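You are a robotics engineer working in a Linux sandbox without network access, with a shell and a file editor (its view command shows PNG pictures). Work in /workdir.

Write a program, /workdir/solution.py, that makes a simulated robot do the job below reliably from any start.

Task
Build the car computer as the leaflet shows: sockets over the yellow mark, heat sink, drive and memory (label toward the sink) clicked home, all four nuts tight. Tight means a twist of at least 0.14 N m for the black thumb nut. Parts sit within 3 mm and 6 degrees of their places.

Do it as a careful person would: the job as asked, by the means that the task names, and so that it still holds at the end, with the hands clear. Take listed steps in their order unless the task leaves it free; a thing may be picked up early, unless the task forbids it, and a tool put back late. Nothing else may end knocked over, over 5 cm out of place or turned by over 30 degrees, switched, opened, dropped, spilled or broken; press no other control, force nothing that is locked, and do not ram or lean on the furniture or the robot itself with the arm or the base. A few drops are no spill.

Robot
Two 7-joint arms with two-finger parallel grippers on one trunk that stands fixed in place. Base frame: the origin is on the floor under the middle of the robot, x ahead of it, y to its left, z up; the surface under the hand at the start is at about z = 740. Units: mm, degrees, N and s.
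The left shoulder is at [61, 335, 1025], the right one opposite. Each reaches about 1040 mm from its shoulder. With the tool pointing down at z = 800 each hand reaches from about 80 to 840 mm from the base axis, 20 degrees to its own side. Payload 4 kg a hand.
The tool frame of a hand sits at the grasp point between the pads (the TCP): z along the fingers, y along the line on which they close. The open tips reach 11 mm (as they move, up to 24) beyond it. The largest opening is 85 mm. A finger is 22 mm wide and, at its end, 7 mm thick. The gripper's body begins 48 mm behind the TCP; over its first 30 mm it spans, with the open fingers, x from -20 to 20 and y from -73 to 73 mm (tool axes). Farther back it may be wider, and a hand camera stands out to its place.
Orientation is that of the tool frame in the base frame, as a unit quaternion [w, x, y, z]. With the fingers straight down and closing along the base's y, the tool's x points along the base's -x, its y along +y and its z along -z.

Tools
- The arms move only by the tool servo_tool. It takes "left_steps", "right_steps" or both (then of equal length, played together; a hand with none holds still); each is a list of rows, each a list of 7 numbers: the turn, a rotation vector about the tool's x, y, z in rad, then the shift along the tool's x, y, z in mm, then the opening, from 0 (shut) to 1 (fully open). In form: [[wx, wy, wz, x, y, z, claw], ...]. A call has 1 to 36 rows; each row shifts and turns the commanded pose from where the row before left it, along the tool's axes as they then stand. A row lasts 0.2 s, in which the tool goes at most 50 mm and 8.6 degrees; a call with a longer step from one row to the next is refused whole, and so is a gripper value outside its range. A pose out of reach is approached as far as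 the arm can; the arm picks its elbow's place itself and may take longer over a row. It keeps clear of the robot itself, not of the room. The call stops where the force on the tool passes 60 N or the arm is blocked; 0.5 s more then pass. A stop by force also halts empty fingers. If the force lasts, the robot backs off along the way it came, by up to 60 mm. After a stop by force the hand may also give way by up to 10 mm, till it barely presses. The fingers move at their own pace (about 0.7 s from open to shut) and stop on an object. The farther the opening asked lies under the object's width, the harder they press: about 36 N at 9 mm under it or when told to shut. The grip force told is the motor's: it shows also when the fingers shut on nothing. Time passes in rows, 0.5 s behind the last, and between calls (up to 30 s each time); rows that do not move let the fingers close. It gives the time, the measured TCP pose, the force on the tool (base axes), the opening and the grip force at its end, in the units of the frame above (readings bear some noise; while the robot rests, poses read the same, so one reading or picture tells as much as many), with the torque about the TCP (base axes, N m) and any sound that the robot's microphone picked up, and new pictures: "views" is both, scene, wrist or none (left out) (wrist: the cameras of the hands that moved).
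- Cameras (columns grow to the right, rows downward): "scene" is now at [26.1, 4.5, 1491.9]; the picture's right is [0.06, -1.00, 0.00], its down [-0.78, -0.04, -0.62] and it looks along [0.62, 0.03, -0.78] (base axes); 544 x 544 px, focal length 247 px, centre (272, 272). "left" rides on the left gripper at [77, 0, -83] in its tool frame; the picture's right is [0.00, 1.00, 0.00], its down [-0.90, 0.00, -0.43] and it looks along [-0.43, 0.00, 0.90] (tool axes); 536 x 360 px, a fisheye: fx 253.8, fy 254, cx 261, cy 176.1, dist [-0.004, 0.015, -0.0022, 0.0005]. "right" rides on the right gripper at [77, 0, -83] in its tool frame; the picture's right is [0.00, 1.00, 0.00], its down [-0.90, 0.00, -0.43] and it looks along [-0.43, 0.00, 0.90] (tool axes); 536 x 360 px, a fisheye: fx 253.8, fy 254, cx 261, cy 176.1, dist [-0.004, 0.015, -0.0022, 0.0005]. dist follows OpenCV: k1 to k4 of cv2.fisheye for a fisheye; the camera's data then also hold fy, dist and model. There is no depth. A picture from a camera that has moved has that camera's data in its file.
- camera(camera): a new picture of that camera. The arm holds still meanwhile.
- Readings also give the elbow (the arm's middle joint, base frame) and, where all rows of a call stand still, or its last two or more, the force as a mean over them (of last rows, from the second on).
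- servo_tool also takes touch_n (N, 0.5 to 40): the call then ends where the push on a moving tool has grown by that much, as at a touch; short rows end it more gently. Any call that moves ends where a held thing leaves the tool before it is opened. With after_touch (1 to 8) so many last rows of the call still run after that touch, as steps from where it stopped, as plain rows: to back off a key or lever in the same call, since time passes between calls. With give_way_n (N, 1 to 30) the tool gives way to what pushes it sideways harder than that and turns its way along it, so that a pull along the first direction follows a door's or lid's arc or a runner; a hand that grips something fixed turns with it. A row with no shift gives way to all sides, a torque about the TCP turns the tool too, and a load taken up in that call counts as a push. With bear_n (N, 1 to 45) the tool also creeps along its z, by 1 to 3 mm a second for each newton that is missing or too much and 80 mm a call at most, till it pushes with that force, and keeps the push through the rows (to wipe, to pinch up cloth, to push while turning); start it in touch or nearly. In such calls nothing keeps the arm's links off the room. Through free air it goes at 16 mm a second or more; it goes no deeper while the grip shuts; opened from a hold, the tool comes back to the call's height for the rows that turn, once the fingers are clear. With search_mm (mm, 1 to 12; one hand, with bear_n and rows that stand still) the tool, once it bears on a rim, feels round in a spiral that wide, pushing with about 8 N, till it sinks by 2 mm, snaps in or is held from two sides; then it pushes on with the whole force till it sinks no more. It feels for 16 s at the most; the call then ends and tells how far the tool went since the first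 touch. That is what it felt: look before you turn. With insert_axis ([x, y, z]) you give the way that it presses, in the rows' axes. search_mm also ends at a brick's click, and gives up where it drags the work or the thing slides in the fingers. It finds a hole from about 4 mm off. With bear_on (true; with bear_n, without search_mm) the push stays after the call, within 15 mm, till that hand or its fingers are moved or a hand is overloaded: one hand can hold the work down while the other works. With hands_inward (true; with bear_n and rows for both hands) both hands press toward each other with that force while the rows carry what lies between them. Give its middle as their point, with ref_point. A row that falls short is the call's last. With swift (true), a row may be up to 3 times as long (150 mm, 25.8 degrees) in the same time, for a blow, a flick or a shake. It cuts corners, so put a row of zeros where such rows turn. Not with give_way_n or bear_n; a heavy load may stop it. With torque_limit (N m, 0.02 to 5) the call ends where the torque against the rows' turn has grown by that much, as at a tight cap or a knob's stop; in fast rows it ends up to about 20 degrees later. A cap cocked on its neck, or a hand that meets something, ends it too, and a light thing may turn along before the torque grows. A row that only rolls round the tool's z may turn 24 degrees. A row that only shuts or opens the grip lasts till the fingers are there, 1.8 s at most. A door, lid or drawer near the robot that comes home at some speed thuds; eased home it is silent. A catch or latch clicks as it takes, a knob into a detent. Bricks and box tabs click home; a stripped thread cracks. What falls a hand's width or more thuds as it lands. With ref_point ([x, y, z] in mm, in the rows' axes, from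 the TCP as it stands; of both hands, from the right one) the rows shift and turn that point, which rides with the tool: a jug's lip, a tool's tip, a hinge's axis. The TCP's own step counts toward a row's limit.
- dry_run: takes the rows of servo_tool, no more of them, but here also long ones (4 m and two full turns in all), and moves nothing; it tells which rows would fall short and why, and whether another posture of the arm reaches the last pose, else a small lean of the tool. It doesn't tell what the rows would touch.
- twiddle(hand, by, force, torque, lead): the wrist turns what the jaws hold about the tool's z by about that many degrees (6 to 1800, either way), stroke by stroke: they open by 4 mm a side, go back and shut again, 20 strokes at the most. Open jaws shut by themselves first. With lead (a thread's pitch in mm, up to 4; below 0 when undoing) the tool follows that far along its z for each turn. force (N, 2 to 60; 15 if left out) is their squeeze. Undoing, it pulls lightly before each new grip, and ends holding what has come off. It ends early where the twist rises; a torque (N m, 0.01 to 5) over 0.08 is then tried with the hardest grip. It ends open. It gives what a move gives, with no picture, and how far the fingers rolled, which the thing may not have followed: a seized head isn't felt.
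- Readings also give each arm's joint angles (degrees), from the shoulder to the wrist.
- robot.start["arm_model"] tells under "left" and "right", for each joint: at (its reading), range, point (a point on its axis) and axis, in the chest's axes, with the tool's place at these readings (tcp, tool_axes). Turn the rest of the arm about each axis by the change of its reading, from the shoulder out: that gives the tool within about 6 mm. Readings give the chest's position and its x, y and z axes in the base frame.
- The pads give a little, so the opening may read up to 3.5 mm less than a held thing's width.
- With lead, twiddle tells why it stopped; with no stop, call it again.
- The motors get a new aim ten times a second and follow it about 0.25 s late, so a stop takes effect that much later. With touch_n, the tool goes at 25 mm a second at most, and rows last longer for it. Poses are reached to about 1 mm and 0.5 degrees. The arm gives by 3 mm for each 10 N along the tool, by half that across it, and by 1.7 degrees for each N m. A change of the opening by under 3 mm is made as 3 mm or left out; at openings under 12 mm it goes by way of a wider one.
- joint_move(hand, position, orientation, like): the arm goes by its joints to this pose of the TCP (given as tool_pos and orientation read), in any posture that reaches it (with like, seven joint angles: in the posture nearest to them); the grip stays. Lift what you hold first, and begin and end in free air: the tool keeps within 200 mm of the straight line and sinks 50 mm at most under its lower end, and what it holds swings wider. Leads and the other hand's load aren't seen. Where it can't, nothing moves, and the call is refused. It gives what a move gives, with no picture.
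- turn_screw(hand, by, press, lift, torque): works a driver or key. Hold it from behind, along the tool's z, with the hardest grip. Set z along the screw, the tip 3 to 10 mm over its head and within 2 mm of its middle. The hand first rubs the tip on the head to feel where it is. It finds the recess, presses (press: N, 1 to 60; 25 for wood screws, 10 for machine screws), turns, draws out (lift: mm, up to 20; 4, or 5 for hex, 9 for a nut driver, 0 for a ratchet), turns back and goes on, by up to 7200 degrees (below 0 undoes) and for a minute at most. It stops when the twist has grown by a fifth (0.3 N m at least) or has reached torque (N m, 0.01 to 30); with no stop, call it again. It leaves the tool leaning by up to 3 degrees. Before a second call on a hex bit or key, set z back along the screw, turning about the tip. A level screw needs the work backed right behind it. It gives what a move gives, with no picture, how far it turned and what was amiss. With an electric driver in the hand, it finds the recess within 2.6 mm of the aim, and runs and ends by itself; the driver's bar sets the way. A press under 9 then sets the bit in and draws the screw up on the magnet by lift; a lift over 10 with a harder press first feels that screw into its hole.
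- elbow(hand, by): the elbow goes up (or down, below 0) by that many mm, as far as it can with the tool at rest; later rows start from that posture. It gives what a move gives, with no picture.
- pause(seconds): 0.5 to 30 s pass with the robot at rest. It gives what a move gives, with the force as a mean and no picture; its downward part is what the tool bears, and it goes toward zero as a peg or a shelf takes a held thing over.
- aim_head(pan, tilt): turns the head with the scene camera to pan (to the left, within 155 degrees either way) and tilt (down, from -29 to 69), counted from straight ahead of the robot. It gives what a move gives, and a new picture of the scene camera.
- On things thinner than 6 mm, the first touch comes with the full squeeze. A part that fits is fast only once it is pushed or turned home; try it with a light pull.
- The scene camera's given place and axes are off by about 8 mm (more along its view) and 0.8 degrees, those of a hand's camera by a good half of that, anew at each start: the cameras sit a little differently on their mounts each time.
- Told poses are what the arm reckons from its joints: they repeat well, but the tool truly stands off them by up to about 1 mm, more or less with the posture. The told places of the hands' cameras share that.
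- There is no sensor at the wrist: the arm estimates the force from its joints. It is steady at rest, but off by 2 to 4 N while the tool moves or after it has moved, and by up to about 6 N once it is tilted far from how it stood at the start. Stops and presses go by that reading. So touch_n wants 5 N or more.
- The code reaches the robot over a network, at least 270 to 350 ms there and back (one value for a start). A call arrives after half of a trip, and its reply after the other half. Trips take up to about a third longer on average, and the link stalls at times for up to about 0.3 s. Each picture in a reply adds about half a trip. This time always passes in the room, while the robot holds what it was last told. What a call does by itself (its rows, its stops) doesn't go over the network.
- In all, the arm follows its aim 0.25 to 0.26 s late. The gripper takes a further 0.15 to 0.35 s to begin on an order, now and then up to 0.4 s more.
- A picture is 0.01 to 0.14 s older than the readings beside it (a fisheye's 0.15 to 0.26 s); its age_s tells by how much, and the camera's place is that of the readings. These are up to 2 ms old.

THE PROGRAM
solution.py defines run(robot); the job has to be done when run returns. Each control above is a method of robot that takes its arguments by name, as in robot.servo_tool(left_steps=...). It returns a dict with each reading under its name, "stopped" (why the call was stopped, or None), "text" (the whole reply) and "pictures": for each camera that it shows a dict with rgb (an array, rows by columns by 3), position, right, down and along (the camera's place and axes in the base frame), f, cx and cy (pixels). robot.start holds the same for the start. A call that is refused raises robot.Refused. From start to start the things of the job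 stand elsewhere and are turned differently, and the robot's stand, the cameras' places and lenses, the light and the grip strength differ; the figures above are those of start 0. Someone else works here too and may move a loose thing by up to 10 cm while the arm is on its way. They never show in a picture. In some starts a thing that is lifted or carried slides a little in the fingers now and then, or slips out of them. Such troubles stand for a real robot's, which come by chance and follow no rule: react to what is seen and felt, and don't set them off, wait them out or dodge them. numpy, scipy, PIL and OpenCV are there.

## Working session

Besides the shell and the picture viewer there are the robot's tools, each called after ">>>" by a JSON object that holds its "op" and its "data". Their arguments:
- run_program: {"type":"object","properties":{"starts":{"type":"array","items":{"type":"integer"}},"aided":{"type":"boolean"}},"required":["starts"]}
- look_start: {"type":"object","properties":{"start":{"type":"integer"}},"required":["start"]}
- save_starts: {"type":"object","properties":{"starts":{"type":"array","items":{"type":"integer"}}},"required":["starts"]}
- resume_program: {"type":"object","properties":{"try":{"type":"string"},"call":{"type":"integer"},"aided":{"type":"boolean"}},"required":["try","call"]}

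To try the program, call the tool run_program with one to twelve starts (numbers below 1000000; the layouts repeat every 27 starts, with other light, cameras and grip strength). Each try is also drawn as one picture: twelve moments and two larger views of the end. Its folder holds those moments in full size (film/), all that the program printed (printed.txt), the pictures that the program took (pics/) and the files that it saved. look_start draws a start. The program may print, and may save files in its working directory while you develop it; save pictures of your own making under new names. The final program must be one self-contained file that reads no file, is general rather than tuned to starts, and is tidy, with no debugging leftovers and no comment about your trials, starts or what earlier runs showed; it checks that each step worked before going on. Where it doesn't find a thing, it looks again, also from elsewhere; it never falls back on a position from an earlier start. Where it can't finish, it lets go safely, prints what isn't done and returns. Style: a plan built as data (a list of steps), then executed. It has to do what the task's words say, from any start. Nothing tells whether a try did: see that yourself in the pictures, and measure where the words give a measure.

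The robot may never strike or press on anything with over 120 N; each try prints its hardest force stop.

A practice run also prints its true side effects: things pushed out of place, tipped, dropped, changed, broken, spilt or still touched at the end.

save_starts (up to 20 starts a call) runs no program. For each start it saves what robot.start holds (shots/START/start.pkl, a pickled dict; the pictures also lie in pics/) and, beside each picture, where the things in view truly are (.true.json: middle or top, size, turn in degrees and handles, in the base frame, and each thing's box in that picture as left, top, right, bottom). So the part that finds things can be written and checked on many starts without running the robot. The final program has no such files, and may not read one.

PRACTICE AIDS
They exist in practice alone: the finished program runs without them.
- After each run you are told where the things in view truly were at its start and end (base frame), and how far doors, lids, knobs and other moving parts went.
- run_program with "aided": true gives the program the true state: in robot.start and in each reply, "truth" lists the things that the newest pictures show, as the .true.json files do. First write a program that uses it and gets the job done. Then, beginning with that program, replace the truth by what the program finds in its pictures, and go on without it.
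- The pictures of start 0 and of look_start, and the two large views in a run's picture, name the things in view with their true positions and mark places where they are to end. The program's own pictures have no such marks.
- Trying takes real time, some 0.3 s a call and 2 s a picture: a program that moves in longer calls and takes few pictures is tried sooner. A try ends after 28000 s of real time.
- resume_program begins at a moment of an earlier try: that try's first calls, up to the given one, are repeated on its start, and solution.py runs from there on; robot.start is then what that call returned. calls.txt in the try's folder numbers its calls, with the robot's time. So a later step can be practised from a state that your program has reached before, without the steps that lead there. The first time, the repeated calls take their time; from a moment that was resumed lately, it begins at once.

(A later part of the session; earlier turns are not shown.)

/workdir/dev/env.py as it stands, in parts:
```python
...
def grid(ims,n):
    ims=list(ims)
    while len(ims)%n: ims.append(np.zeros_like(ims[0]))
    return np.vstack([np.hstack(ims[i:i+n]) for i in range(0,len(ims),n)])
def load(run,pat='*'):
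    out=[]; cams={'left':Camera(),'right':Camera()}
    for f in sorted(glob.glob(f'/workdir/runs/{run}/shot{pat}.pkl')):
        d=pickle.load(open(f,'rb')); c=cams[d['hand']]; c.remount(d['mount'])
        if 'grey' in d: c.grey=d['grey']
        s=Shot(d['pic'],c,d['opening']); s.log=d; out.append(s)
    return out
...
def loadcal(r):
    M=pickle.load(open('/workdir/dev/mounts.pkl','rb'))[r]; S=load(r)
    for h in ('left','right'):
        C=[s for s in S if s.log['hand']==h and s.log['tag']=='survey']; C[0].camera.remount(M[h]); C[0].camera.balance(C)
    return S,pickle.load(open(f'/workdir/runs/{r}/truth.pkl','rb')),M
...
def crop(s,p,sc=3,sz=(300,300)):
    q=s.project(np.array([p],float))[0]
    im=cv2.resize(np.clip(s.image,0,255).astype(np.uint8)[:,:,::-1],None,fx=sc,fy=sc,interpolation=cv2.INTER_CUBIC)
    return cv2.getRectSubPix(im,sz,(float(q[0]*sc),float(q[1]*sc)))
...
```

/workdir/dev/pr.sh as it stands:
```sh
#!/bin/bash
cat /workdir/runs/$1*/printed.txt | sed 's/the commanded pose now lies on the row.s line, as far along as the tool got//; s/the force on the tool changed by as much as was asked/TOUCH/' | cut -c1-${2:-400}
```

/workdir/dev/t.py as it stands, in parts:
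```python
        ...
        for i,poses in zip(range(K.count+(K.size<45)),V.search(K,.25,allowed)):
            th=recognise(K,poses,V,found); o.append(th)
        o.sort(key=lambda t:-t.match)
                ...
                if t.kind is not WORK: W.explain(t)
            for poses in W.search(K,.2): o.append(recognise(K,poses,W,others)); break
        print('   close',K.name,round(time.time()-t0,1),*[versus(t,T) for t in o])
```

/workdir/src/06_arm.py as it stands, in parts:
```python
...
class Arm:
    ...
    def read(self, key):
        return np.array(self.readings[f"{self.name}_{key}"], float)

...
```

View /workdir/start0/pics/000_scene.png

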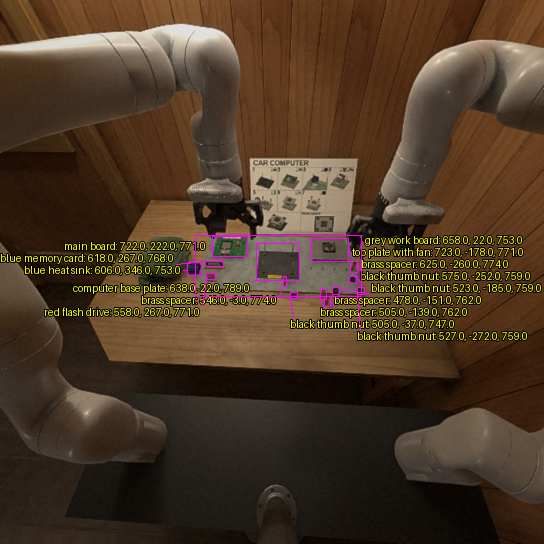

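```bash
cd /workdir; dev/pr.sh 008 260 | tail -40; echo; dev/pr.sh 009 260 | tail -70
```

```text
  step 1.3 t=121.5 [588.6, 37.3, 803.6] F=[-5.1, 2.7, 15.0] T=[0.27, 0.22, 0.29] w=40.0 gf=38.6 stop= []
  step 1.3 t=122.9 [588.7, 37.3, 803.6] F=[-6.3, 3.4, 18.3] T=[0.28, 0.25, 0.29] w=40.0 gf=38.3 stop= []
  step 1.2 t=124.4 [588.7, 37.3, 803.5] F=[-6.9, 3.6, 19.7] T=[0.31, 0.24, 0.29] w=40.0 gf=38.5 stop= []
  step 1.1 t=125.8 [588.8, 37.3, 803.4] F=[-8.1, 4.6, 22.7] T=[0.28, 0.27, 0.28] w=40.0 gf=39.1 stop= []
 pull t=128.8 [588.8, 37.2, 803.8] F=[-2.2, 1.7, 6.7] T=[0.06, 0.17, 0.21] w=40.0 gf=38.4 stop= []
measured SINK [588.79, 37.3, 764.56] [-1.01, 2.89, 3.47] 0.54
measured DRIVE [508.24, 267.72, 750.89] [-0.4, -0.14, 0.14] 0.81
 down t=150.8 [509.3, 267.4, 796.5] F=[0.6, 0.8, -1.4] T=[0.09, -0.03, 0.38] w=21.7 gf=0.1 stop= []
 grip t=153.8 [509.2, 267.5, 796.7] F=[0.7, 1.5, -0.8] T=[0.0, -0.02, 0.36] w=8.1 gf=38.9 stop= []
 lift t=156.3 [508.0, 266.8, 835.8] F=[1.9, 1.1, -2.8] T=[-0.05, 0.24, 0.05] w=8.1 gf=38.5 stop= []
 in hand change [0.42, 0.45, 0.24] [-0.77, 0.58, 0.2] 0.56
 in hand change [-0.21, -0.16, 0.2] [-0.48, 1.16, 0.05] 0.44
 touch 1.2005019029161303 t=181.4 [588.4, -12.2, 816.2] F=[-1.1, 1.4, 1.0] T=[0.09, -0.2, 0.09] w=8.1 gf=38.5 stop=stopped in row 9 (left hand): TOUCH;  []
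  step 1.1 t=182.8 [588.5, -12.3, 816.1] F=[-3.4, 2.2, 4.3] T=[0.1, -0.1, 0.11] w=8.1 gf=39.2 stop= []
  step 1.1 t=184.3 [588.5, -12.2, 816.1] F=[-3.8, 1.5, 6.9] T=[0.09, -0.06, 0.11] w=8.1 gf=38.9 stop= []
  step 1.0 t=185.8 [588.6, -12.3, 816.0] F=[-4.6, 2.1, 9.7] T=[0.1, -0.01, 0.12] w=8.1 gf=38.9 stop= []
  step 0.9 t=187.2 [588.7, -12.4, 815.9] F=[-5.4, 2.8, 12.6] T=[0.1, 0.04, 0.13] w=8.1 gf=39.0 stop= []
  step 0.5 t=188.6 [588.6, -12.6, 815.5] F=[-6.4, 3.4, 15.1] T=[0.12, 0.05, 0.12] w=8.1 gf=38.5 stop= []
  step 0.5 t=190.1 [588.7, -12.7, 815.5] F=[-6.9, 3.9, 16.9] T=[0.16, 0.09, 0.14] w=8.1 gf=38.9 stop= []
  step 0.4 t=191.5 [588.7, -12.8, 815.4] F=[-8.0, 4.6, 19.7] T=[0.2, 0.11, 0.15] w=8.1 gf=38.8 stop= []
  step 0.4 t=193.0 [588.8, -12.8, 815.4] F=[-9.0, 5.5, 22.7] T=[0.22, 0.14, 0.14] w=8.1 gf=38.7 stop= []
 pull t=196.0 [588.9, -12.8, 815.8] F=[-4.6, 1.9, 9.8] T=[0.12, 0.02, 0.14] w=8.1 gf=38.5 stop= []
measured DRIVE [587.56, -12.26, 771.98] [-1.15, 3.3, 0.5] 0.79
measured CARD [568.66, 268.01, 757.16] [-3.15, 2.68, 0.31] 0.79
 down t=220.4 [571.0, 270.0, 798.1] F=[-0.4, 1.2, -0.6] T=[-0.18, -0.15, 0.17] w=15.5 gf=0.1 stop= []
 grip t=223.3 [570.8, 270.0, 798.2] F=[-0.4, -1.1, 0.2] T=[0.09, -0.12, 0.11] w=3.1 gf=33.9 stop= []
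 lift t=225.8 [571.7, 269.1, 837.2] F=[0.0, 0.5, -3.1] T=[0.03, -0.05, 0.02] w=3.1 gf=34.4 stop= []
 in hand change [-1.0, -1.12, -0.07] [0.61, 1.99, 1.38] 0.85
 in hand change [-0.06, -1.98, -0.09] [-0.35, 0.57, -0.0] 0.74
 touch 10.492395598224562 t=247.7 [628.1, 24.8, 821.2] F=[0.3, 3.6, -0.1] T=[-0.55, -0.15, 0.1] w=3.1 gf=34.2 stop=stopped in row 5 (left hand): TOUCH;  []
  step 10.4 t=249.1 [628.2, 25.0, 821.1] F=[-0.8, 4.4, 2.9] T=[-0.58, -0.11, 0.09] w=3.1 gf=34.4 stop= []
  step 10.4 t=250.6 [628.3, 25.0, 821.1] F=[-1.9, 5.1, 5.7] T=[-0.59, -0.08, 0.07] w=3.1 gf=34.3 stop= []
  step 10.5 t=252.1 [628.5, 24.9, 821.2] F=[-3.2, 6.8, 9.0] T=[-0.55, -0.03, 0.05] w=3.1 gf=34.0 stop= []
  step 10.6 t=253.6 [628.6, 24.9, 821.3] F=[-3.8, 6.5, 11.3] T=[-0.61, 0.01, 0.04] w=3.1 gf=34.2 stop= []
  step 10.7 t=255.0 [629.7, 24.5, 821.4] F=[-3.3, 6.3, 14.5] T=[-0.57, 0.31, -0.1] w=3.7 gf=33.9 stop= []
  step 10.3 t=256.5 [629.7, 24.7, 821.0] F=[-3.3, 6.1, 15.8] T=[-0.58, 0.31, -0.08] w=3.7 gf=34.7 stop= []
  step 10.3 t=257.9 [629.7, 24.6, 821.0] F=[-4.2, 6.4, 19.0] T=[-0.48, 0.36, -0.1] w=3.7 gf=33.8 stop= []
  step 10.3 t=259.4 [629.8, 24.5, 821.0] F=[-5.1, 7.1, 21.9] T=[-0.44, 0.39, -0.1] w=3.7 gf=33.8 stop= []
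 pull t=262.4 [629.3, 24.3, 820.9] F=[-0.7, 4.1, 8.3] T=[-0.45, 0.23, -0.02] w=3.7 gf=34.1 stop= []
measured CARD [628.8, 23.24, 770.05] [1.7, 1.39, -0.63] 0.83

  bear 25 [ 0.4  0.  -1.8] t=119.0 [588.9, 37.6, 802.5] F=[-8.7, 5.9, 23.4] T=[0.14, 0.2, 0.26] w=40.0 gf=38.9 stop= ['heard: snap']
  bear 35 [ 1.3 -0.2 -4.6] t=120.9 [589.8, 37.4, 799.7] F=[-11.3, 8.2, 33.4] T=[0.17, 0.13, 0.17] w=40.0 gf=38.8 stop= []
  bear 45 [ 1.6 -0.3 -5. ] t=122.7 [590.1, 37.3, 799.3] F=[-14.9, 10.2, 43.9] T=[0.32, 0.35, 0.21] w=40.0 gf=38.6 stop= []
 pull t=125.3 [589.8, 37.8, 799.4] F=[-0.2, 0.9, -0.4] T=[0.18, -0.15, 0.12] w=40.0 gf=38.9 stop= []
measured DRIVE [508.11, 267.92, 752.68] [0.04, 0.3, 0.4] 0.78
 down t=142.9 [508.1, 267.1, 796.8] F=[-1.3, -0.6, -1.5] T=[0.17, -0.22, 0.08] w=21.7 gf=0.0 stop= []
 grip t=145.9 [508.3, 267.2, 797.0] F=[-1.1, -0.6, -1.3] T=[0.17, -0.21, 0.08] w=8.1 gf=39.0 stop= []
 lift t=148.3 [508.6, 267.1, 836.3] F=[0.0, 1.4, -2.2] T=[-0.13, -0.04, 0.13] w=8.1 gf=38.0 stop= []
 in hand change [0.09, -0.18, 0.18] [-0.65, -0.16, -0.05] 0.56
 in hand change [-0.43, -0.19, 0.26] [-0.71, 1.12, 0.7] 0.44
 touch [0.31956165 0.02508422 1.44689929] t=160.1 [589.1, -11.3, 816.4] F=[-0.8, 0.4, 5.6] T=[0.25, 0.25, 0.26] w=8.1 gf=39.0 stop= []
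  bear 15 [ 0.7 -0.5  1.2] t=161.9 [589.5, -11.8, 816.2] F=[-3.8, 2.9, 16.7] T=[0.29, 0.35, 0.25] w=8.1 gf=39.0 stop= []
  bear 25 [ 0.7 -0.5  1.1] t=163.8 [589.5, -11.8, 816.1] F=[-5.9, 4.5, 24.8] T=[0.29, 0.32, 0.21] w=8.1 gf=39.0 stop= []
  bear 35 [ 0.4 -0.2  0. ] t=165.6 [589.2, -11.5, 815.0] F=[-10.8, 7.8, 35.3] T=[0.31, 0.46, 0.25] w=8.1 gf=39.2 stop= ['heard: snap']
  bear 45 [ 0.5 -0.3  0. ] t=167.5 [589.3, -11.6, 815.0] F=[-13.0, 10.2, 44.8] T=[0.35, 0.49, 0.24] w=8.1 gf=38.2 stop= []
  bear 35 [-1.9  0.2 -0.2] t=184.5 [586.9, -11.1, 814.8] F=[-6.7, -4.6, 7.2] T=[0.14, 0.46, 0.23] w=8.1 gf=39.0 stop= ['the left tool went since the first touch: [-2.6, 0.7, -0.2]']
 pull t=187.3 [588.4, -9.7, 815.7] F=[-2.6, -4.3, -3.0] T=[-0.25, 0.38, 0.1] w=8.1 gf=39.2 stop= []
measured DRIVE [588.71, -10.96, 771.79] [-1.12, 0.78, -0.58] 0.85
measured CARD [568.74, 267.99, 752.25] [0.14, -0.29, -0.19] 0.86
 down t=210.0 [568.5, 266.1, 792.5] F=[0.9, -0.9, -0.6] T=[0.2, -0.14, 0.24] w=16.1 gf=0.0 stop= []
 grip t=213.0 [568.5, 266.1, 792.7] F=[1.0, -0.8, -0.5] T=[0.19, -0.15, 0.23] w=3.1 gf=33.7 stop= []
 lift t=215.5 [569.0, 267.4, 832.7] F=[0.4, -0.3, -2.7] T=[0.1, -0.05, 0.16] w=3.1 gf=34.5 stop= []
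 in hand change [-1.11, 0.16, 0.15] [-0.82, 2.32, 1.59] 0.8
 in hand change [-1.57, 0.02, 0.07] [0.35, 2.45, 2.41] 0.7
 touch [-0.56804575 -0.83992662  5.63138022] t=226.7 [628.3, 20.1, 815.0] F=[-0.9, 1.2, -1.7] T=[-0.07, -0.08, 0.15] w=3.1 gf=33.9 stop=stopped in row 9 (left hand): TOUCH;  []
  bear 15 [ 0.2 -0.6  3.8] t=228.6 [629.1, 20.3, 813.2] F=[-6.9, 3.0, 14.5] T=[0.16, 0.04, 0.07] w=3.7 gf=33.8 stop= []
  bear 25 [ 0.2 -0.7  1.4] t=230.4 [629.1, 20.2, 810.8] F=[-9.7, 5.1, 25.4] T=[0.26, 0.15, 0.17] w=3.7 gf=34.5 stop= ['heard: snap']
  bear 35 [ 0.4 -0.8  1.4] t=232.3 [629.3, 20.1, 810.8] F=[-13.5, 7.3, 35.0] T=[0.33, 0.26, 0.17] w=3.7 gf=34.5 stop= []
  bear 45 [ 0.6 -1.2  0.7] t=234.1 [629.5, 19.7, 810.1] F=[-18.1, 9.8, 44.4] T=[0.17, 0.3, 0.16] w=3.7 gf=34.4 stop= []
  bear 35 [-3.2  1.2  0.5] t=251.2 [625.7, 22.1, 809.9] F=[-0.9, -1.2, 7.0] T=[0.05, 0.04, 0.06] w=3.1 gf=34.0 stop= ['the left tool went since the first touch: [-3.8, 2.4, -0.1]']
 pull t=254.0 [625.4, 22.7, 810.7] F=[2.3, -3.5, -3.1] T=[-0.19, -0.12, -0.07] w=3.1 gf=34.1 stop= []
measured CARD [630.88, 24.67, 770.89] [1.69, -8.41, 1.57] 0.7
  view (np.float64(0.829541318432706), np.float64(0.4918950996899924)) 86.35970595997799 [ 24.1  51.4 -22.5  57.3  17.6  74.4  -9.7]
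  view (np.float64(1.4268152394854752), np.float64(0.2946036756099898)) 131.17765545245766 [ 13.4  49.4 -39.5  70.1  33.9  63.4  55.2]
  view (np.float64(0.5419666140100303), np.float64(0.5131560146396619)) 238.62423444706434 [  3.2  42.6 -47.4  96.3  56.8  37.1  91.7]
  view (np.float64(1.0058784444741034), np.float64(0.6400611610329531)) 154.5683621833332 [ -4.5  52.  -44.3  76.2  14.3  52.8  41.7]
  view (np.float64(1.1696345863502962), np.float64(0.3590885289667192)) 154.5683621833332 [ 52.9  43.4   6.5  78.2  22.6  53.6 -67.4]
  view (np.float64(0.5798850602790601), np.float64(0.4231182222673196)) 131.17765545245754 [ 35.8  43.2   1.3  71.2  -1.   57.7 -75.1]
  view (np.float64(1.098085817950007), np.float64(0.39645012269881913)) 238.62423444706434 [  45.    33.4   15.    97.8  -18.4   25.3 -120.4]
calibrated right [ 0.23  1.14  1.98  0.15  0.11 -0.11] [587.68, 22.37, 768.76] [0.05, -0.12, 1.06] 0.608595041322314
[587.68, 22.37, 768.76] [0.05, -0.12, 1.06]
measured SPACER [424.23, -41.45, 739.61] [0.25, -0.15, -0.0] 0.97
 down t=311.6 [424.9, -41.6, 791.8] F=[1.2, -1.0, 1.4] T=[0.19, 0.3, -0.09] w=23.9 gf=0.1 stop= []
 grip t=314.4 [425.0, -41.5, 792.1] F=[1.3, -1.0, 1.6] T=[0.18, 0.33, -0.09] w=11.2 gf=38.5 stop= []
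 in hand change [-0.13, 0.09, 0.29] [0.55, 0.85, -0.01] 0.84
 in hand change [0.41, 0.11, 0.27] [-0.07, -0.55, -0.0] 0.98
 onto stud [ 0.52595169 -0.14992594 44.55931291] t=324.8 [631.9, 76.8, 865.9] F=[1.5, -1.0, 0.7] T=[-0.02, 0.12, 0.12] w=11.2 gf=38.9 stop= []
 down [ 0.22595169 -0.24992594 41.65931291] t=326.3 [631.6, 76.7, 863.0] F=[1.0, -1.9, 2.7] T=[0.23, 0.22, -0.04] w=11.2 gf=38.8 stop=stopped in row 4 (right hand): TOUCH;  []
measured SPACER [564.89, -294.41, 739.48] [0.4, -0.19, 0.0] 0.97
 down t=344.1 [565.0, -293.3, 790.2] F=[0.7, -0.4, 1.2] T=[0.19, 0.21, -0.07] w=25.1 gf=0.1 stop= []
 grip t=347.0 [564.9, -293.4, 790.1] F=[0.7, -0.4, 1.2] T=[0.18, 0.19, -0.07] w=12.1 gf=38.9 stop= []
 in hand change [0.6, -0.08, 1.26] [0.07, 0.02, 0.0] 1.0
 in hand change [-0.16, 0.09, 0.2] [-0.15, 0.24, 0.0] 1.0
 onto stud [-0.31719693  0.33684563 57.846812  ] t=358.7 [632.4, -29.8, 875.7] F=[0.2, -0.4, 0.1] T=[0.02, 0.14, -0.05] w=12.1 gf=38.5 stop=stopped in row 6 (right hand): TOUCH;  []
  bear 8 [ 0.9 -0.1  1.6] t=365.5 [633.6, -30.2, 819.5] F=[0.4, 0.1, 2.4] T=[0.06, 0.17, 0.02] w=12.1 gf=39.1 stop=stopped in row 5 (right hand): it sank and bears again, or is held from two sides; the commanded pose is now the measured one ['the right tool we
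 down [ 0.68280307 -0.06315437  1.646812  ] t=366.7 [633.4, -30.2, 819.5] F=[1.0, 0.3, 7.6] T=[-0.06, 0.35, 0.06] w=12.1 gf=38.3 stop= []
measured SPACER [442.18, -159.36, 740.65] [0.1, 0.23, 0.0] 0.93
 down t=383.8 [442.3, -159.2, 792.5] F=[0.4, -0.5, 1.0] T=[0.16, 0.18, 0.07] w=24.8 gf=0.2 stop= []
 grip t=386.7 [442.5, -159.3, 793.0] F=[0.4, -0.6, 1.2] T=[0.15, 0.13, 0.08] w=12.1 gf=39.3 stop= []
 in hand change [0.14, 0.01, 0.65] [0.1, 0.22, -0.0] 0.98
 in hand change [0.05, 0.07, -0.05] [0.03, -0.06, 0.0] 1.0
 onto stud [ 0.476954    0.18348622 43.89476383] t=400.4 [543.6, 75.3, 864.2] F=[2.2, -1.8, -0.5] T=[0.14, 0.21, -0.05] w=12.1 gf=38.9 stop= []
 down [ 0.376954    0.58348622 43.49476383] t=401.9 [543.5, 75.7, 863.8] F=[1.0, -1.6, 0.2] T=[0.14, 0.22, -0.02] w=12.1 gf=38.7 stop=stopped in row 3 (right hand): TOUCH;  []
measured SPACER [414.37, -69.05, 740.83] [0.15, -0.05, -0.0] 0.96
 down t=420.2 [414.8, -68.8, 792.7] F=[0.6, -0.3, 1.4] T=[0.11, 0.1, 0.02] w=24.8 gf=0.0 stop= []
 grip t=422.9 [414.7, -68.9, 792.5] F=[0.6, -0.3, 1.3] T=[0.06, 0.1, 0.01] w=11.2 gf=38.2 stop= []
 in hand change [0.12, 0.03, 0.36] [-0.08, 0.48, 0.0] 0.93
 in hand change [0.06, 0.09, 0.12] [-0.04, -0.1, 0.0] 1.0
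 onto stud [ 0.63359847 -0.86010648 44.69033725] t=432.7 [545.7, -32.9, 864.2] F=[1.7, -1.5, 1.5] T=[0.21, 0.38, -0.04] w=11.2 gf=38.8 stop= []
 down [-0.06640153 -0.06010648  2.19033725] t=435.9 [545.0, -32.1, 821.7] F=[0.5, -0.3, 1.8] T=[-0.06, 0.17, 0.05] w=11.2 gf=38.7 stop=stopped in row 10 (right hand): TOUCH;  []
```

```bash
cd /workdir; dev/pr.sh 010 420 | tail -50; python3 dev/t.py
```

```text
measured TOPS [588.35, 21.74, 757.29] [0.24, -0.45, 1.06] 0.44
measured PLATE [674.16, -178.11, 765.3] [-0.16, 0.03, 0.12] 0.79
 down t=370.4 [674.6, -177.9, 789.3] F=[0.1, -0.9, -0.4] T=[0.22, 0.05, -0.11] w=63.2 gf=0.0 stop= []
 grip t=373.6 [674.6, -178.3, 789.3] F=[-0.8, -1.4, 0.3] T=[0.2, 0.05, 0.0] w=49.9 gf=38.9 stop= []
 in hand change [-0.73, -0.57, 0.39] [-0.55, -0.21, 0.76] 0.7
 in hand change [-0.11, 0.15, 0.05] [0.56, -0.3, -0.61] 0.7
 onto studs [0.1230228  0.05489864 1.32548383] t=387.1 [589.6, 22.1, 841.3] F=[-1.3, -2.0, 4.4] T=[0.37, 0.1, -0.12] w=49.9 gf=38.5 stop= []
  bear 8 [0.1 0.1 1.2] t=389.0 [589.6, 22.1, 841.2] F=[-2.1, -3.0, 6.1] T=[0.4, 0.09, -0.11] w=49.9 gf=38.6 stop= []
measured PLATE [588.38, 21.83, 811.99] [1.24, -8.14, 0.83] 0.72
plate on base [0.47, 0.31, 54.7] [0.93, -7.7, -0.22]
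measured NUT [450.74, -108.34, 739.92] [-0.46, 0.85, -0.0] 0.94
 down t=414.3 [450.8, -107.2, 775.1] F=[0.5, -0.3, 1.3] T=[0.02, 0.08, 0.02] w=36.3 gf=0.1 stop=stopped in row 4 (right hand): TOUCH;  []
 grip t=417.3 [451.2, -106.9, 776.2] F=[1.3, -0.9, 3.5] T=[0.15, 0.19, -0.12] w=21.7 gf=39.3 stop= []
 in hand change [-0.09, -0.23, -0.54] [2.19, -2.1, 0.05] 0.85
 in hand change [0.24, -0.05, -0.05] [0.02, -1.24, -0.0] 0.8
 onto stud [ 2.04676283  1.20770071 10.07128572] t=429.9 [549.8, -30.6, 852.3] F=[-2.0, -1.2, -0.1] T=[0.12, 0.16, -0.03] w=21.1 gf=38.3 stop=stopped in row 9 (right hand): TOUCH;  []
  bear 5 [ 2.   1.3 10. ] t=431.8 [549.8, -30.5, 852.2] F=[-2.8, -3.2, 4.8] T=[0.08, 0.25, -0.01] w=21.1 gf=38.9 stop= []
  twiddle [-1.6 -0.7  9.3] t=454.0 [546.2, -32.5, 851.5] F=[-0.4, 0.0, 0.7] T=[0.12, -0.01, -0.03] w=32.5 gf=0.0 stop= ['fingers rolled: 360.0', 'strokes: 3'] None [  49.4   48.    34.3   76.8  -27.7   63.  -161.9]
   nut at [ 1.27  0.83 15.23] 0.94 [[821.0, 836.0], [740.0, 755.0], [740.0, 755.0], [752.0, 767.0]]
  twiddle [-0.3 -0.5  8. ] t=526.4 [545.8, -32.7, 849.6] F=[0.8, -0.8, 0.6] T=[0.19, 0.16, -0.03] w=32.5 gf=0.1 stop= ['fingers rolled: 910.0', 'strokes: 6'] None [  52.    50.    39.9   75.9  -31.8   65.7 -169.9]
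   nut at [ 1.600e-01 -1.000e-02  1.218e+01] 0.39 [[819.0, 834.0], [740.0, 755.0], [740.0, 755.0], [752.0, 767.0]]
  twiddle [-0.3 -0.1  6.9] t=607.0 [546.1, -32.2, 848.4] F=[0.9, -0.7, 0.2] T=[0.14, 0.24, -0.04] w=32.5 gf=0.1 stop=the twist at the wrist rose to the torque asked for ['fingers rolled: 862.0', 'strokes: 7', 'stopped: the twist at the wrist rose to the torque asked for'] the twist at the wrist rose to the torque asked for [  44.9   47.1   25.    75.6  -19.7   61.8 -115.3]
   nut at [-0.27  0.83 11.8 ] 0.9 [[817.0, 832.0], [740.0, 755.0], [740.0, 755.0], [752.0, 767.0]]
measured NUT [439.93, -6.41, 739.52] [-0.36, 0.59, -0.0] 0.94
 down t=627.4 [440.4, -6.8, 768.8] F=[0.1, -0.6, 1.5] T=[0.12, 0.13, -0.03] w=36.3 gf=0.1 stop= []
 grip t=630.4 [440.4, -6.4, 769.0] F=[-0.5, -0.9, 1.5] T=[0.17, 0.06, -0.02] w=22.0 gf=38.4 stop= []
 in hand change [0.42, -0.21, -0.24] [1.73, -2.73, 0.03] 0.71
 in hand change [-0.05, -0.03, -0.21] [-0.07, -0.31, 0.0] 0.56
 onto stud [-0.45089725 -0.60118515 14.6498506 ] t=642.3 [543.6, 75.3, 851.3] F=[-2.4, -2.5, 1.9] T=[0.21, 0.03, -0.03] w=22.0 gf=38.9 stop=stopped in row 4 (right hand): TOUCH;  []
  bear 5 [-0.5 -0.6 14.6] t=644.1 [543.6, 75.3, 851.3] F=[-3.4, -3.4, 6.1] T=[0.14, 0.09, -0.03] w=22.0 gf=38.7 stop= []
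  twiddle [ 0.4 -0.8 14.4] t=676.5 [544.5, 75.1, 851.1] F=[0.4, -0.2, 0.8] T=[0.05, 0.05, -0.15] w=32.9 gf=0.1 stop= ['fingers rolled: 360.0', 'strokes: 4'] None [ 37.2  53.8  -6.1  57.6   5.3  68.7 -12.8]
   nut at [ 0.07 -0.25 14.37] 0.66 [[817.0, 832.0], [821.0, 836.0], [740.0, 755.0], [752.0, 767.0]]
  twiddle [ 0.4 -0.1 13.3] t=739.1 [544.2, 75.4, 849.6] F=[0.4, 0.3, 0.5] T=[0.08, 0.07, -0.04] w=32.9 gf=0.0 stop= ['fingers rolled: 890.0', 'strokes: 6'] None [  52.5   55.7   31.2   58.7  -27.3   72.  -164.8]
   nut at [-0.33  0.68 12.6 ] 0.85 [[817.0, 832.0], [819.0, 834.0], [740.0, 755.0], [752.0, 767.0]]
  twiddle [ 0.9  0.6 11.8] t=811.0 [544.6, 75.9, 848.3] F=[0.2, 0.5, 0.2] T=[0.03, 0.03, -0.01] w=32.9 gf=0.0 stop= ['fingers rolled: 900.0', 'strokes: 6'] None [  53.1   55.6   31.8   59.4  -27.4   71.2 -164.8]
   nut at [ 0.09  0.71 10.6 ] 0.84 [[817.0, 832.0], [817.0, 832.0], [740.0, 755.0], [752.0, 767.0]]
  twiddle [ 1.3  0.5 12.2] t=832.6 [544.9, 76.0, 848.3] F=[1.0, -1.6, -0.4] T=[0.36, 0.08, -0.03] w=32.9 gf=0.0 stop=the twist at the wrist rose to the torque asked for ['fingers rolled: 2.0', 'strokes: 2', 'stopped: the twist at the wrist rose to the torque asked for'] the twist at the wrist rose to the torque asked for [ 37.2  54.1  -6.1  57.6   5.3  68.5 -11.8]
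   nut at [ 0.55  0.28 11.25] 0.6 [[817.0, 832.0], [817.0, 832.0], [740.0, 755.0], [752.0, 767.0]]
011_start1
   work board 0.8 1.05(727,-63)
   base plate 1.6 1.16[2,-0,-2]
   main board 0.9 1.16[-1,-1,-0]
   heat sink 0.3 1.20[0,-1,-4]
   top plate 0.8 1.12[1,-2,-1] 0.40(353,471)
   flash drive 0.7 0.93[0,-1,-2] 0.51(792,99)Traceback (most recent call last):
  File "/workdir/dev/t.py", line 10, in <module>
    o.sort(key=lambda t:-t.match)
    ~~~~~~^^^^^^^^^^^^^^^^^^^^^^^
  File "/workdir/dev/t.py", line 10, in <lambda>
    o.sort(key=lambda t:-t.match)
                         ^^^^^^^
AttributeError: 'NoneType' object has no attribute 'match'
```

```bash
cd /workdir; sed -i 's/th=recognise(K,poses,V,found); o.append(th)/th=recognise(K,poses,V,found); o+=[th] if th else []/; s/o.append(recognise(K,poses,W,others)); break/r_=recognise(K,poses,W,others); o+=[r_] if r_ else []; break/' dev/t.py; python3 dev/t.py
```

```text
011_start1
   work board 0.8 1.05(727,-63)
   base plate 1.6 1.16[2,-0,-2]
   main board 0.9 1.16[-1,-1,-0]
   heat sink 0.3 1.20[0,-1,-4]
   top plate 0.8 1.12[1,-2,-1] 0.40(353,471)
   flash drive 0.7 0.93[0,-1,-2] 0.51(792,99)
   memory card 0.5 1.17[-0,-1,-2]
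   spacer 1.3 1.26[-0,-0,2] 1.19[-0,-1,0] 1.14[1,-1,0] 1.00[1,-1,0] 0.84(700,-128)
   thumb nut 1.3 1.16[-0,-3,-1 T3/0] 1.16[1,-1,0] 1.13[1,-1,0] 0.93[1,-1,-2 T0/180] 0.51(351,469)
   close heat sink 0.3 1.09[-1,-1,-8]
   close flash drive 0.3 1.19[-0,-1,-1]
   close memory card 0.3 1.44[-1,-1,-2]
   close spacer 0.9 1.32[1,-0,-0] 1.29[1,-0,1] 1.30[1,-1,-0] 1.34[1,-0,-0]
   close thumb nut 0.9 1.13[1,-0,-0] 1.38[1,-1,-1] 1.27[1,-0,-0] 1.23[1,-1,0 T180/180]
011_start2
   work board 0.8 1.21[0,-1,-2]
   base plate 1.5 1.09[1,1,-2]
   main board 1.1 1.25[1,1,-1]
   heat sink 0.4 1.12[0,0,-2 T37/36]
   top plate 1.2 1.11[1,-1,-2] 0.25(550,79)
   flash drive 0.4 0.82[-1,1,1 y2]
   memory card 0.9 1.09[0,1,-0] 0.51(700,-259)
   spacer 1.1 1.12[0,-1,-0] 1.03[-0,-0,0] 0.89[-0,-0,-0] 0.72[1,1,0] 0.47(316,-511)
   thumb nut 1.5 1.33[1,0,-0] 1.18[1,0,-0] 1.16[1,0,-0] 1.03[0,-1,0] 0.20(646,355)
   close heat sink 0.3 0.91[-1,-1,-2 T26/36 y-6]
   close flash drive 0.3 1.22[-0,1,-0]
   close memory card 0.3 1.37[-1,-0,-1]
   close spacer 0.9 1.24[0,-1,-1] 1.28[-0,-1,-2] 1.33[1,-0,0] 1.22[1,-0,-1]
   close thumb nut 0.9 1.37[0,-1,-1] 1.28[1,-0,-1] 1.42[0,-0,-1] 1.26[0,-1,-1]
011_start20
   work board 0.7 1.18[-1,-1,-3]
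   base plate 1.5 1.07[3,-1,-5 T3/8]
   main board 1.3 1.28[-0,-0,-1]
   heat sink 0.6 1.19[-1,0,-2 T6/0] 0.46(449,181)
   top plate 1.2 1.24[1,1,-2] 0.33(470,-314)
   flash drive 0.4 0.91[-1,-1,-1]
   memory card 0.8 1.15[-1,-0,-1] 0.47(493,-284)
   spacer 1.3 1.23[1,-1,0] 1.16[-0,1,2] 1.11[0,0,-0] 0.99[1,0,-0] 0.74(401,28)
   thumb nut 1.6 1.35[0,-0,-0] 1.31[2,-0,-1 T4/0] 1.21[0,0,-0] 1.11[1,-1,-2 T86/90] 0.37(400,90)
   close heat sink 0.3 1.29[-1,-1,-1]
   close flash drive 0.3 1.15[-1,-1,-1]
   close memory card 0.3 1.45[-1,-0,-2]
   close spacer 0.9 1.17[1,0,0] 1.20[0,0,-0] 1.31[-0,0,-1] 1.24[1,-0,0]
   close thumb nut 0.9 1.39[0,0,-1] 1.19[1,0,-0] 1.34[0,0,-2] 1.25[1,-0,-2 T88/90]
011_start3
   work board 0.7 1.27[0,-1,-1]
   base plate 1.5 1.37[-0,-0,-0]
   main board 1.2 1.30[0,0,-1]
   heat sink 0.3 1.36[-1,-0,-0 T20/20]
   top plate 1.1 1.21[1,-1,-2] 0.33(568,-288)
   flash drive 0.4 0.92[-1,-1,-1]
   memory card 0.5 1.17[-1,-0,0]
   spacer 1.2 1.22[1,0,0] 1.21[-1,-1,-0] 1.02[-1,-1,1 T87/90] 1.01[-1,-1,0] 0.30(519,40)
   thumb nut 1.5 1.32[1,0,1 T3/0] 1.32[1,-0,0] 1.15[1,-0,0] 1.09[0,-1,1] 0.48(487,468)
   close heat sink 0.3 1.21[-1,-0,0 T18/20]
   close flash drive 0.3 1.17[-1,-0,-1]
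   close memory card 0.3 1.45[-1,-0,-1]
   close spacer 0.9 1.28[1,-0,0] 1.31[1,0,1] 1.39[1,-0,-0 T89/90] 1.33[0,-0,-0]
   close thumb nut 0.9 1.33[0,-0,-0] 1.36[1,-0,0] 1.22[1,-0,0] 1.10[0,-0,-0]
011_start4
   work board 0.7 1.14[0,0,-2]
   base plate 1.5 1.20[0,-1,-1]
   main board 1.1 1.23[-0,-1,0]
   heat sink 0.7 1.00[-2,-0,-8] 0.47(632,59)
   top plate 1.1 1.07[1,-1,-1] 0.44(729,-312)
   flash drive 0.7 0.99[0,-1,1] 0.59(737,83)
   memory card 0.8 0.98[-0,1,-1] 0.47(736,-255)
   spacer 1.1 1.01[1,-1,1] 0.94[2,-2,1] 0.94[1,-0,0] 0.85[2,-1,0] 0.84(587,-73)
   thumb nut 1.5 1.25[1,-1,0 T5/0] 1.21[1,0,0 T4/0] 1.04[1,-1,-0] 0.97[2,0,-1 T39/38] 0.38(590,-147)
   close heat sink 0.3 1.33[0,-0,1]
   close flash drive 0.3 1.19[1,-1,-0]
   close memory card 0.3 1.47[0,-0,-1]
   close spacer 0.8 1.34[1,0,-0] 1.15[1,-0,-0] 1.28[0,-1,-1] 1.33[0,0,-0]
   close thumb nut 0.8 1.42[1,-0,-0] 1.40[1,-0,-0] 1.22[0,-0,-0] 1.25[1,-0,-0 T41/38]
011_start8
   work board 0.7 1.14[-0,0,-2]
   base plate 1.4 1.13[1,2,-2]
   main board 1.2 1.18[1,2,-1]
   heat sink 0.3 1.21[0,1,-1]
   top plate 1.2 0.92[0,1,-2] 0.49(547,78)
   flash drive 0.7 0.93[0,2,-1] 0.42(511,286)
   memory card 0.8 1.08[0,2,0] 0.57(686,-253)
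   spacer 1.1 0.92[0,-1,-1] 0.92[-0,1,-1] 0.86[-0,1,0] 0.74[-1,-2,0] 0.49(302,-510)
   thumb nut 1.5 1.19[0,-0,-1] 1.01[-1,-0,-0 T5/0] 0.95[1,-1,0 T90/90] 0.90[-1,-0,-0] 0.47(488,470)
   close heat sink 0.3 1.10[0,1,-0]
   close flash drive 0.3 1.21[0,2,-0]
   close memory card 0.3 1.39[-0,2,-2]
   close spacer 0.9 1.31[-1,1,0] 1.32[-1,0,0] 1.29[-1,1,-0] 1.30[-1,0,-1]
   close thumb nut 0.9 1.26[-1,0,-0] 1.29[-0,0,-0] 1.21[-0,-0,-0 T89/90] 1.33[-1,0,-1]
```

```bash
cd /workdir; ls runs/010_start7 runs/010_start7/pics v | head -80; cat runs/010_start7/calls.txt | tail -20
```

```text
runs/010_start7:
calls.txt
film
film.png
pics
printed.txt
shot000.pkl
shot001.pkl
shot002.pkl
shot003.pkl
shot004.pkl
shot005.pkl
shot006.pkl
shot007.pkl
shot008.pkl
shot009.pkl
shot010.pkl
shot011.pkl
shot012.pkl
shot013.pkl
shot014.pkl
shot015.pkl
shot016.pkl
shot017.pkl
shot018.pkl
shot019.pkl
shot020.pkl
shot021.pkl
shot022.pkl
shot023.pkl
shot024.pkl
shot025.pkl
shot026.pkl
solution.py

runs/010_start7/pics:
215_left.json
215_left.png
216_right.json
216_right.png
219_right.json
219_right.png
221_right.json
221_right.png
224_right.json
224_right.png
226_right.json
226_right.png
228_right.json
228_right.png
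239_right.json
239_right.png
241_right.json
241_right.png
246_right.json
246_right.png
253_right.json
253_right.png
255_right.json
255_right.png
257_right.json
257_right.png
259_right.json
259_right.png
271_right.json
271_right.png
273_right.json
273_right.png
282_right.json
282_right.png
285_right.json
285_right.png
288_right.json
288_right.png
292_right.json
292_right.png
294_right.json
294_right.png
305_right.json
305_right.png
260 632.2 s servo_tool
261 632.6 s camera
262 635.8 s servo_tool
263 636.2 s camera
264 637.4 s servo_tool
265 638.4 s servo_tool
266 639.5 s servo_tool
267 640.6 s servo_tool
268 642.3 s servo_tool
269 644.1 s servo_tool
270 676.5 s twiddle
271 676.8 s camera
272 739.1 s twiddle
273 739.5 s camera
274 811.0 s twiddle
275 811.4 s camera
276 832.6 s twiddle
277 832.9 s camera
278 834.1 s servo_tool
279 835.4 s servo_tool
```

```bash
cd /workdir; cat > /tmp/a.py <<'E'
exec(open('/workdir/dev/env.py').read())
S=load('010_start7')
for i,s in enumerate(S): print(i,s.log['tag'],end='; ')
ims=[cv2.resize(np.clip(S[i].image,0,255).astype(np.uint8)[:,:,::-1],None,fx=1.4,fy=1.4,interpolation=cv2.INTER_CUBIC) for i in (2,4,9,10,11,26)]
cv2.imwrite('/workdir/v/a.png',grid(ims,2))
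E
python3 /tmp/a.py
```

```text
0 ; 1 ; 2 TOPS; 3 TOPS; 4 TOPS; 5 PLATE; 6 PLATE; 7 held; 8 held; 9 hover; 10 PLATE; 11 PLATE; 12 NUT; 13 NUT; 14 held; 15 held; 16 nut; 17 nut; 18 nut; 19 NUT; 20 NUT; 21 held; 22 held; 23 nut; 24 nut; 25 nut; 26 nut; 
```

View /workdir/v/a.png

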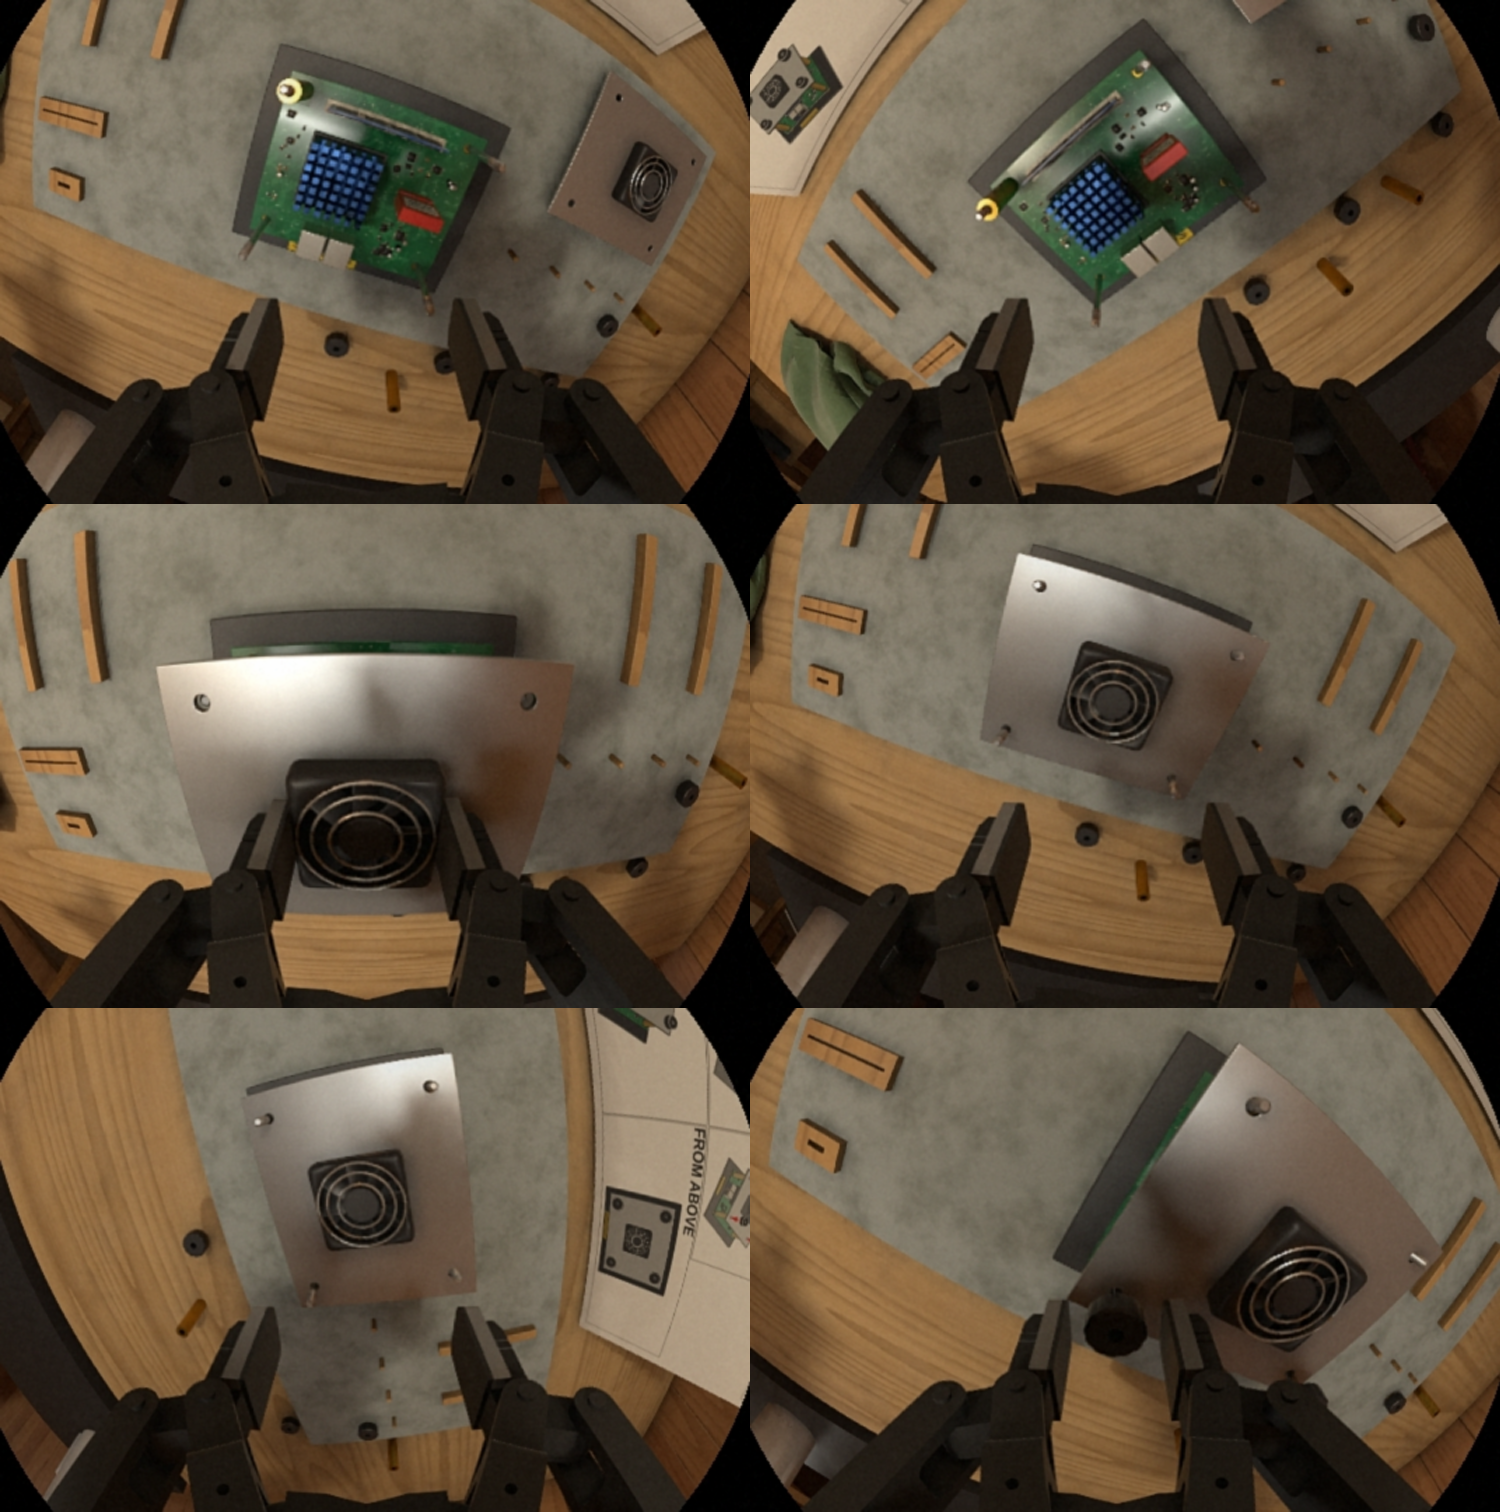

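```bash
cd /workdir; grep -h KEYS runs/*/printed.txt | head -2; grep -ho "heard[^']*" runs/*/printed.txt | sort | uniq -c; df -h /workdir | tail -1; cat runs/010_start7/pics/216_right.json; echo; python3 - <<'E'
import pickle,json,numpy as np
s=pickle.load(open('/workdir/shots/3/start.pkl','rb'))
m=s['arm_model']['left']; j=np.array(m['point']); print([np.linalg.norm(j[i+2]-j[i]) for i in (1,3)],np.linalg.norm(m['tcp']-j[5]),j[1])
for t in json.load(open('/workdir/shots/3/pics/000_scene.true.json'))['things']:
    if t['name'] in('leaflet',) or 'leaf' in t['name']: print(t)
E
cat > /tmp/a.py <<'E'
exec(open('/workdir/dev/env.py').read())
ims=[]
for r in ('011_start1','011_start2','011_start4'):
    S,T,M=loadcal(r); t=[t for t in T if 'sink' in t['name']][0]
    for s in S:
        if s.log['tag']=='blue heat sink': ims.append(crop(s,t['centre'],3,(480,400)))
cv2.imwrite('/workdir/v/a.png',grid([ims[i] for i in (0,2,4,1,3,5)],3))
E
python3 /tmp/a.py
```

```text
      3 heard: snap
/dev/vda        252G  1.9G   80G   3% /
{"position": [564.0, -217.0, 912.6], "right": [1.0, 0.0028, -0.0042], "down": [0.0042, -0.9021, 0.4316], "along": [-0.0026, -0.4316, -0.9021], "f": 253.8, "cx": 261.0, "cy": 176.1, "fy": 254.0, "dist": [-0.004, 0.015, -0.0022, 0.0005], "model": "fisheye", "age_s": 0.199}
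[np.float64(420.7802395550437), np.float64(314.39437017860234)] 309.5000161550884 [ 59.8 335.4   0. ]
{'name': 'computer leaflet', 'centre': [874.0, 28.0, 873.0], 'size': [420.0, 193.0, 265.0], 'yaw': -92.0, 'tilt': 0, 'foot_top_z': [740.0, 1005.0], 'box': [242, 212, 338, 283]}
```

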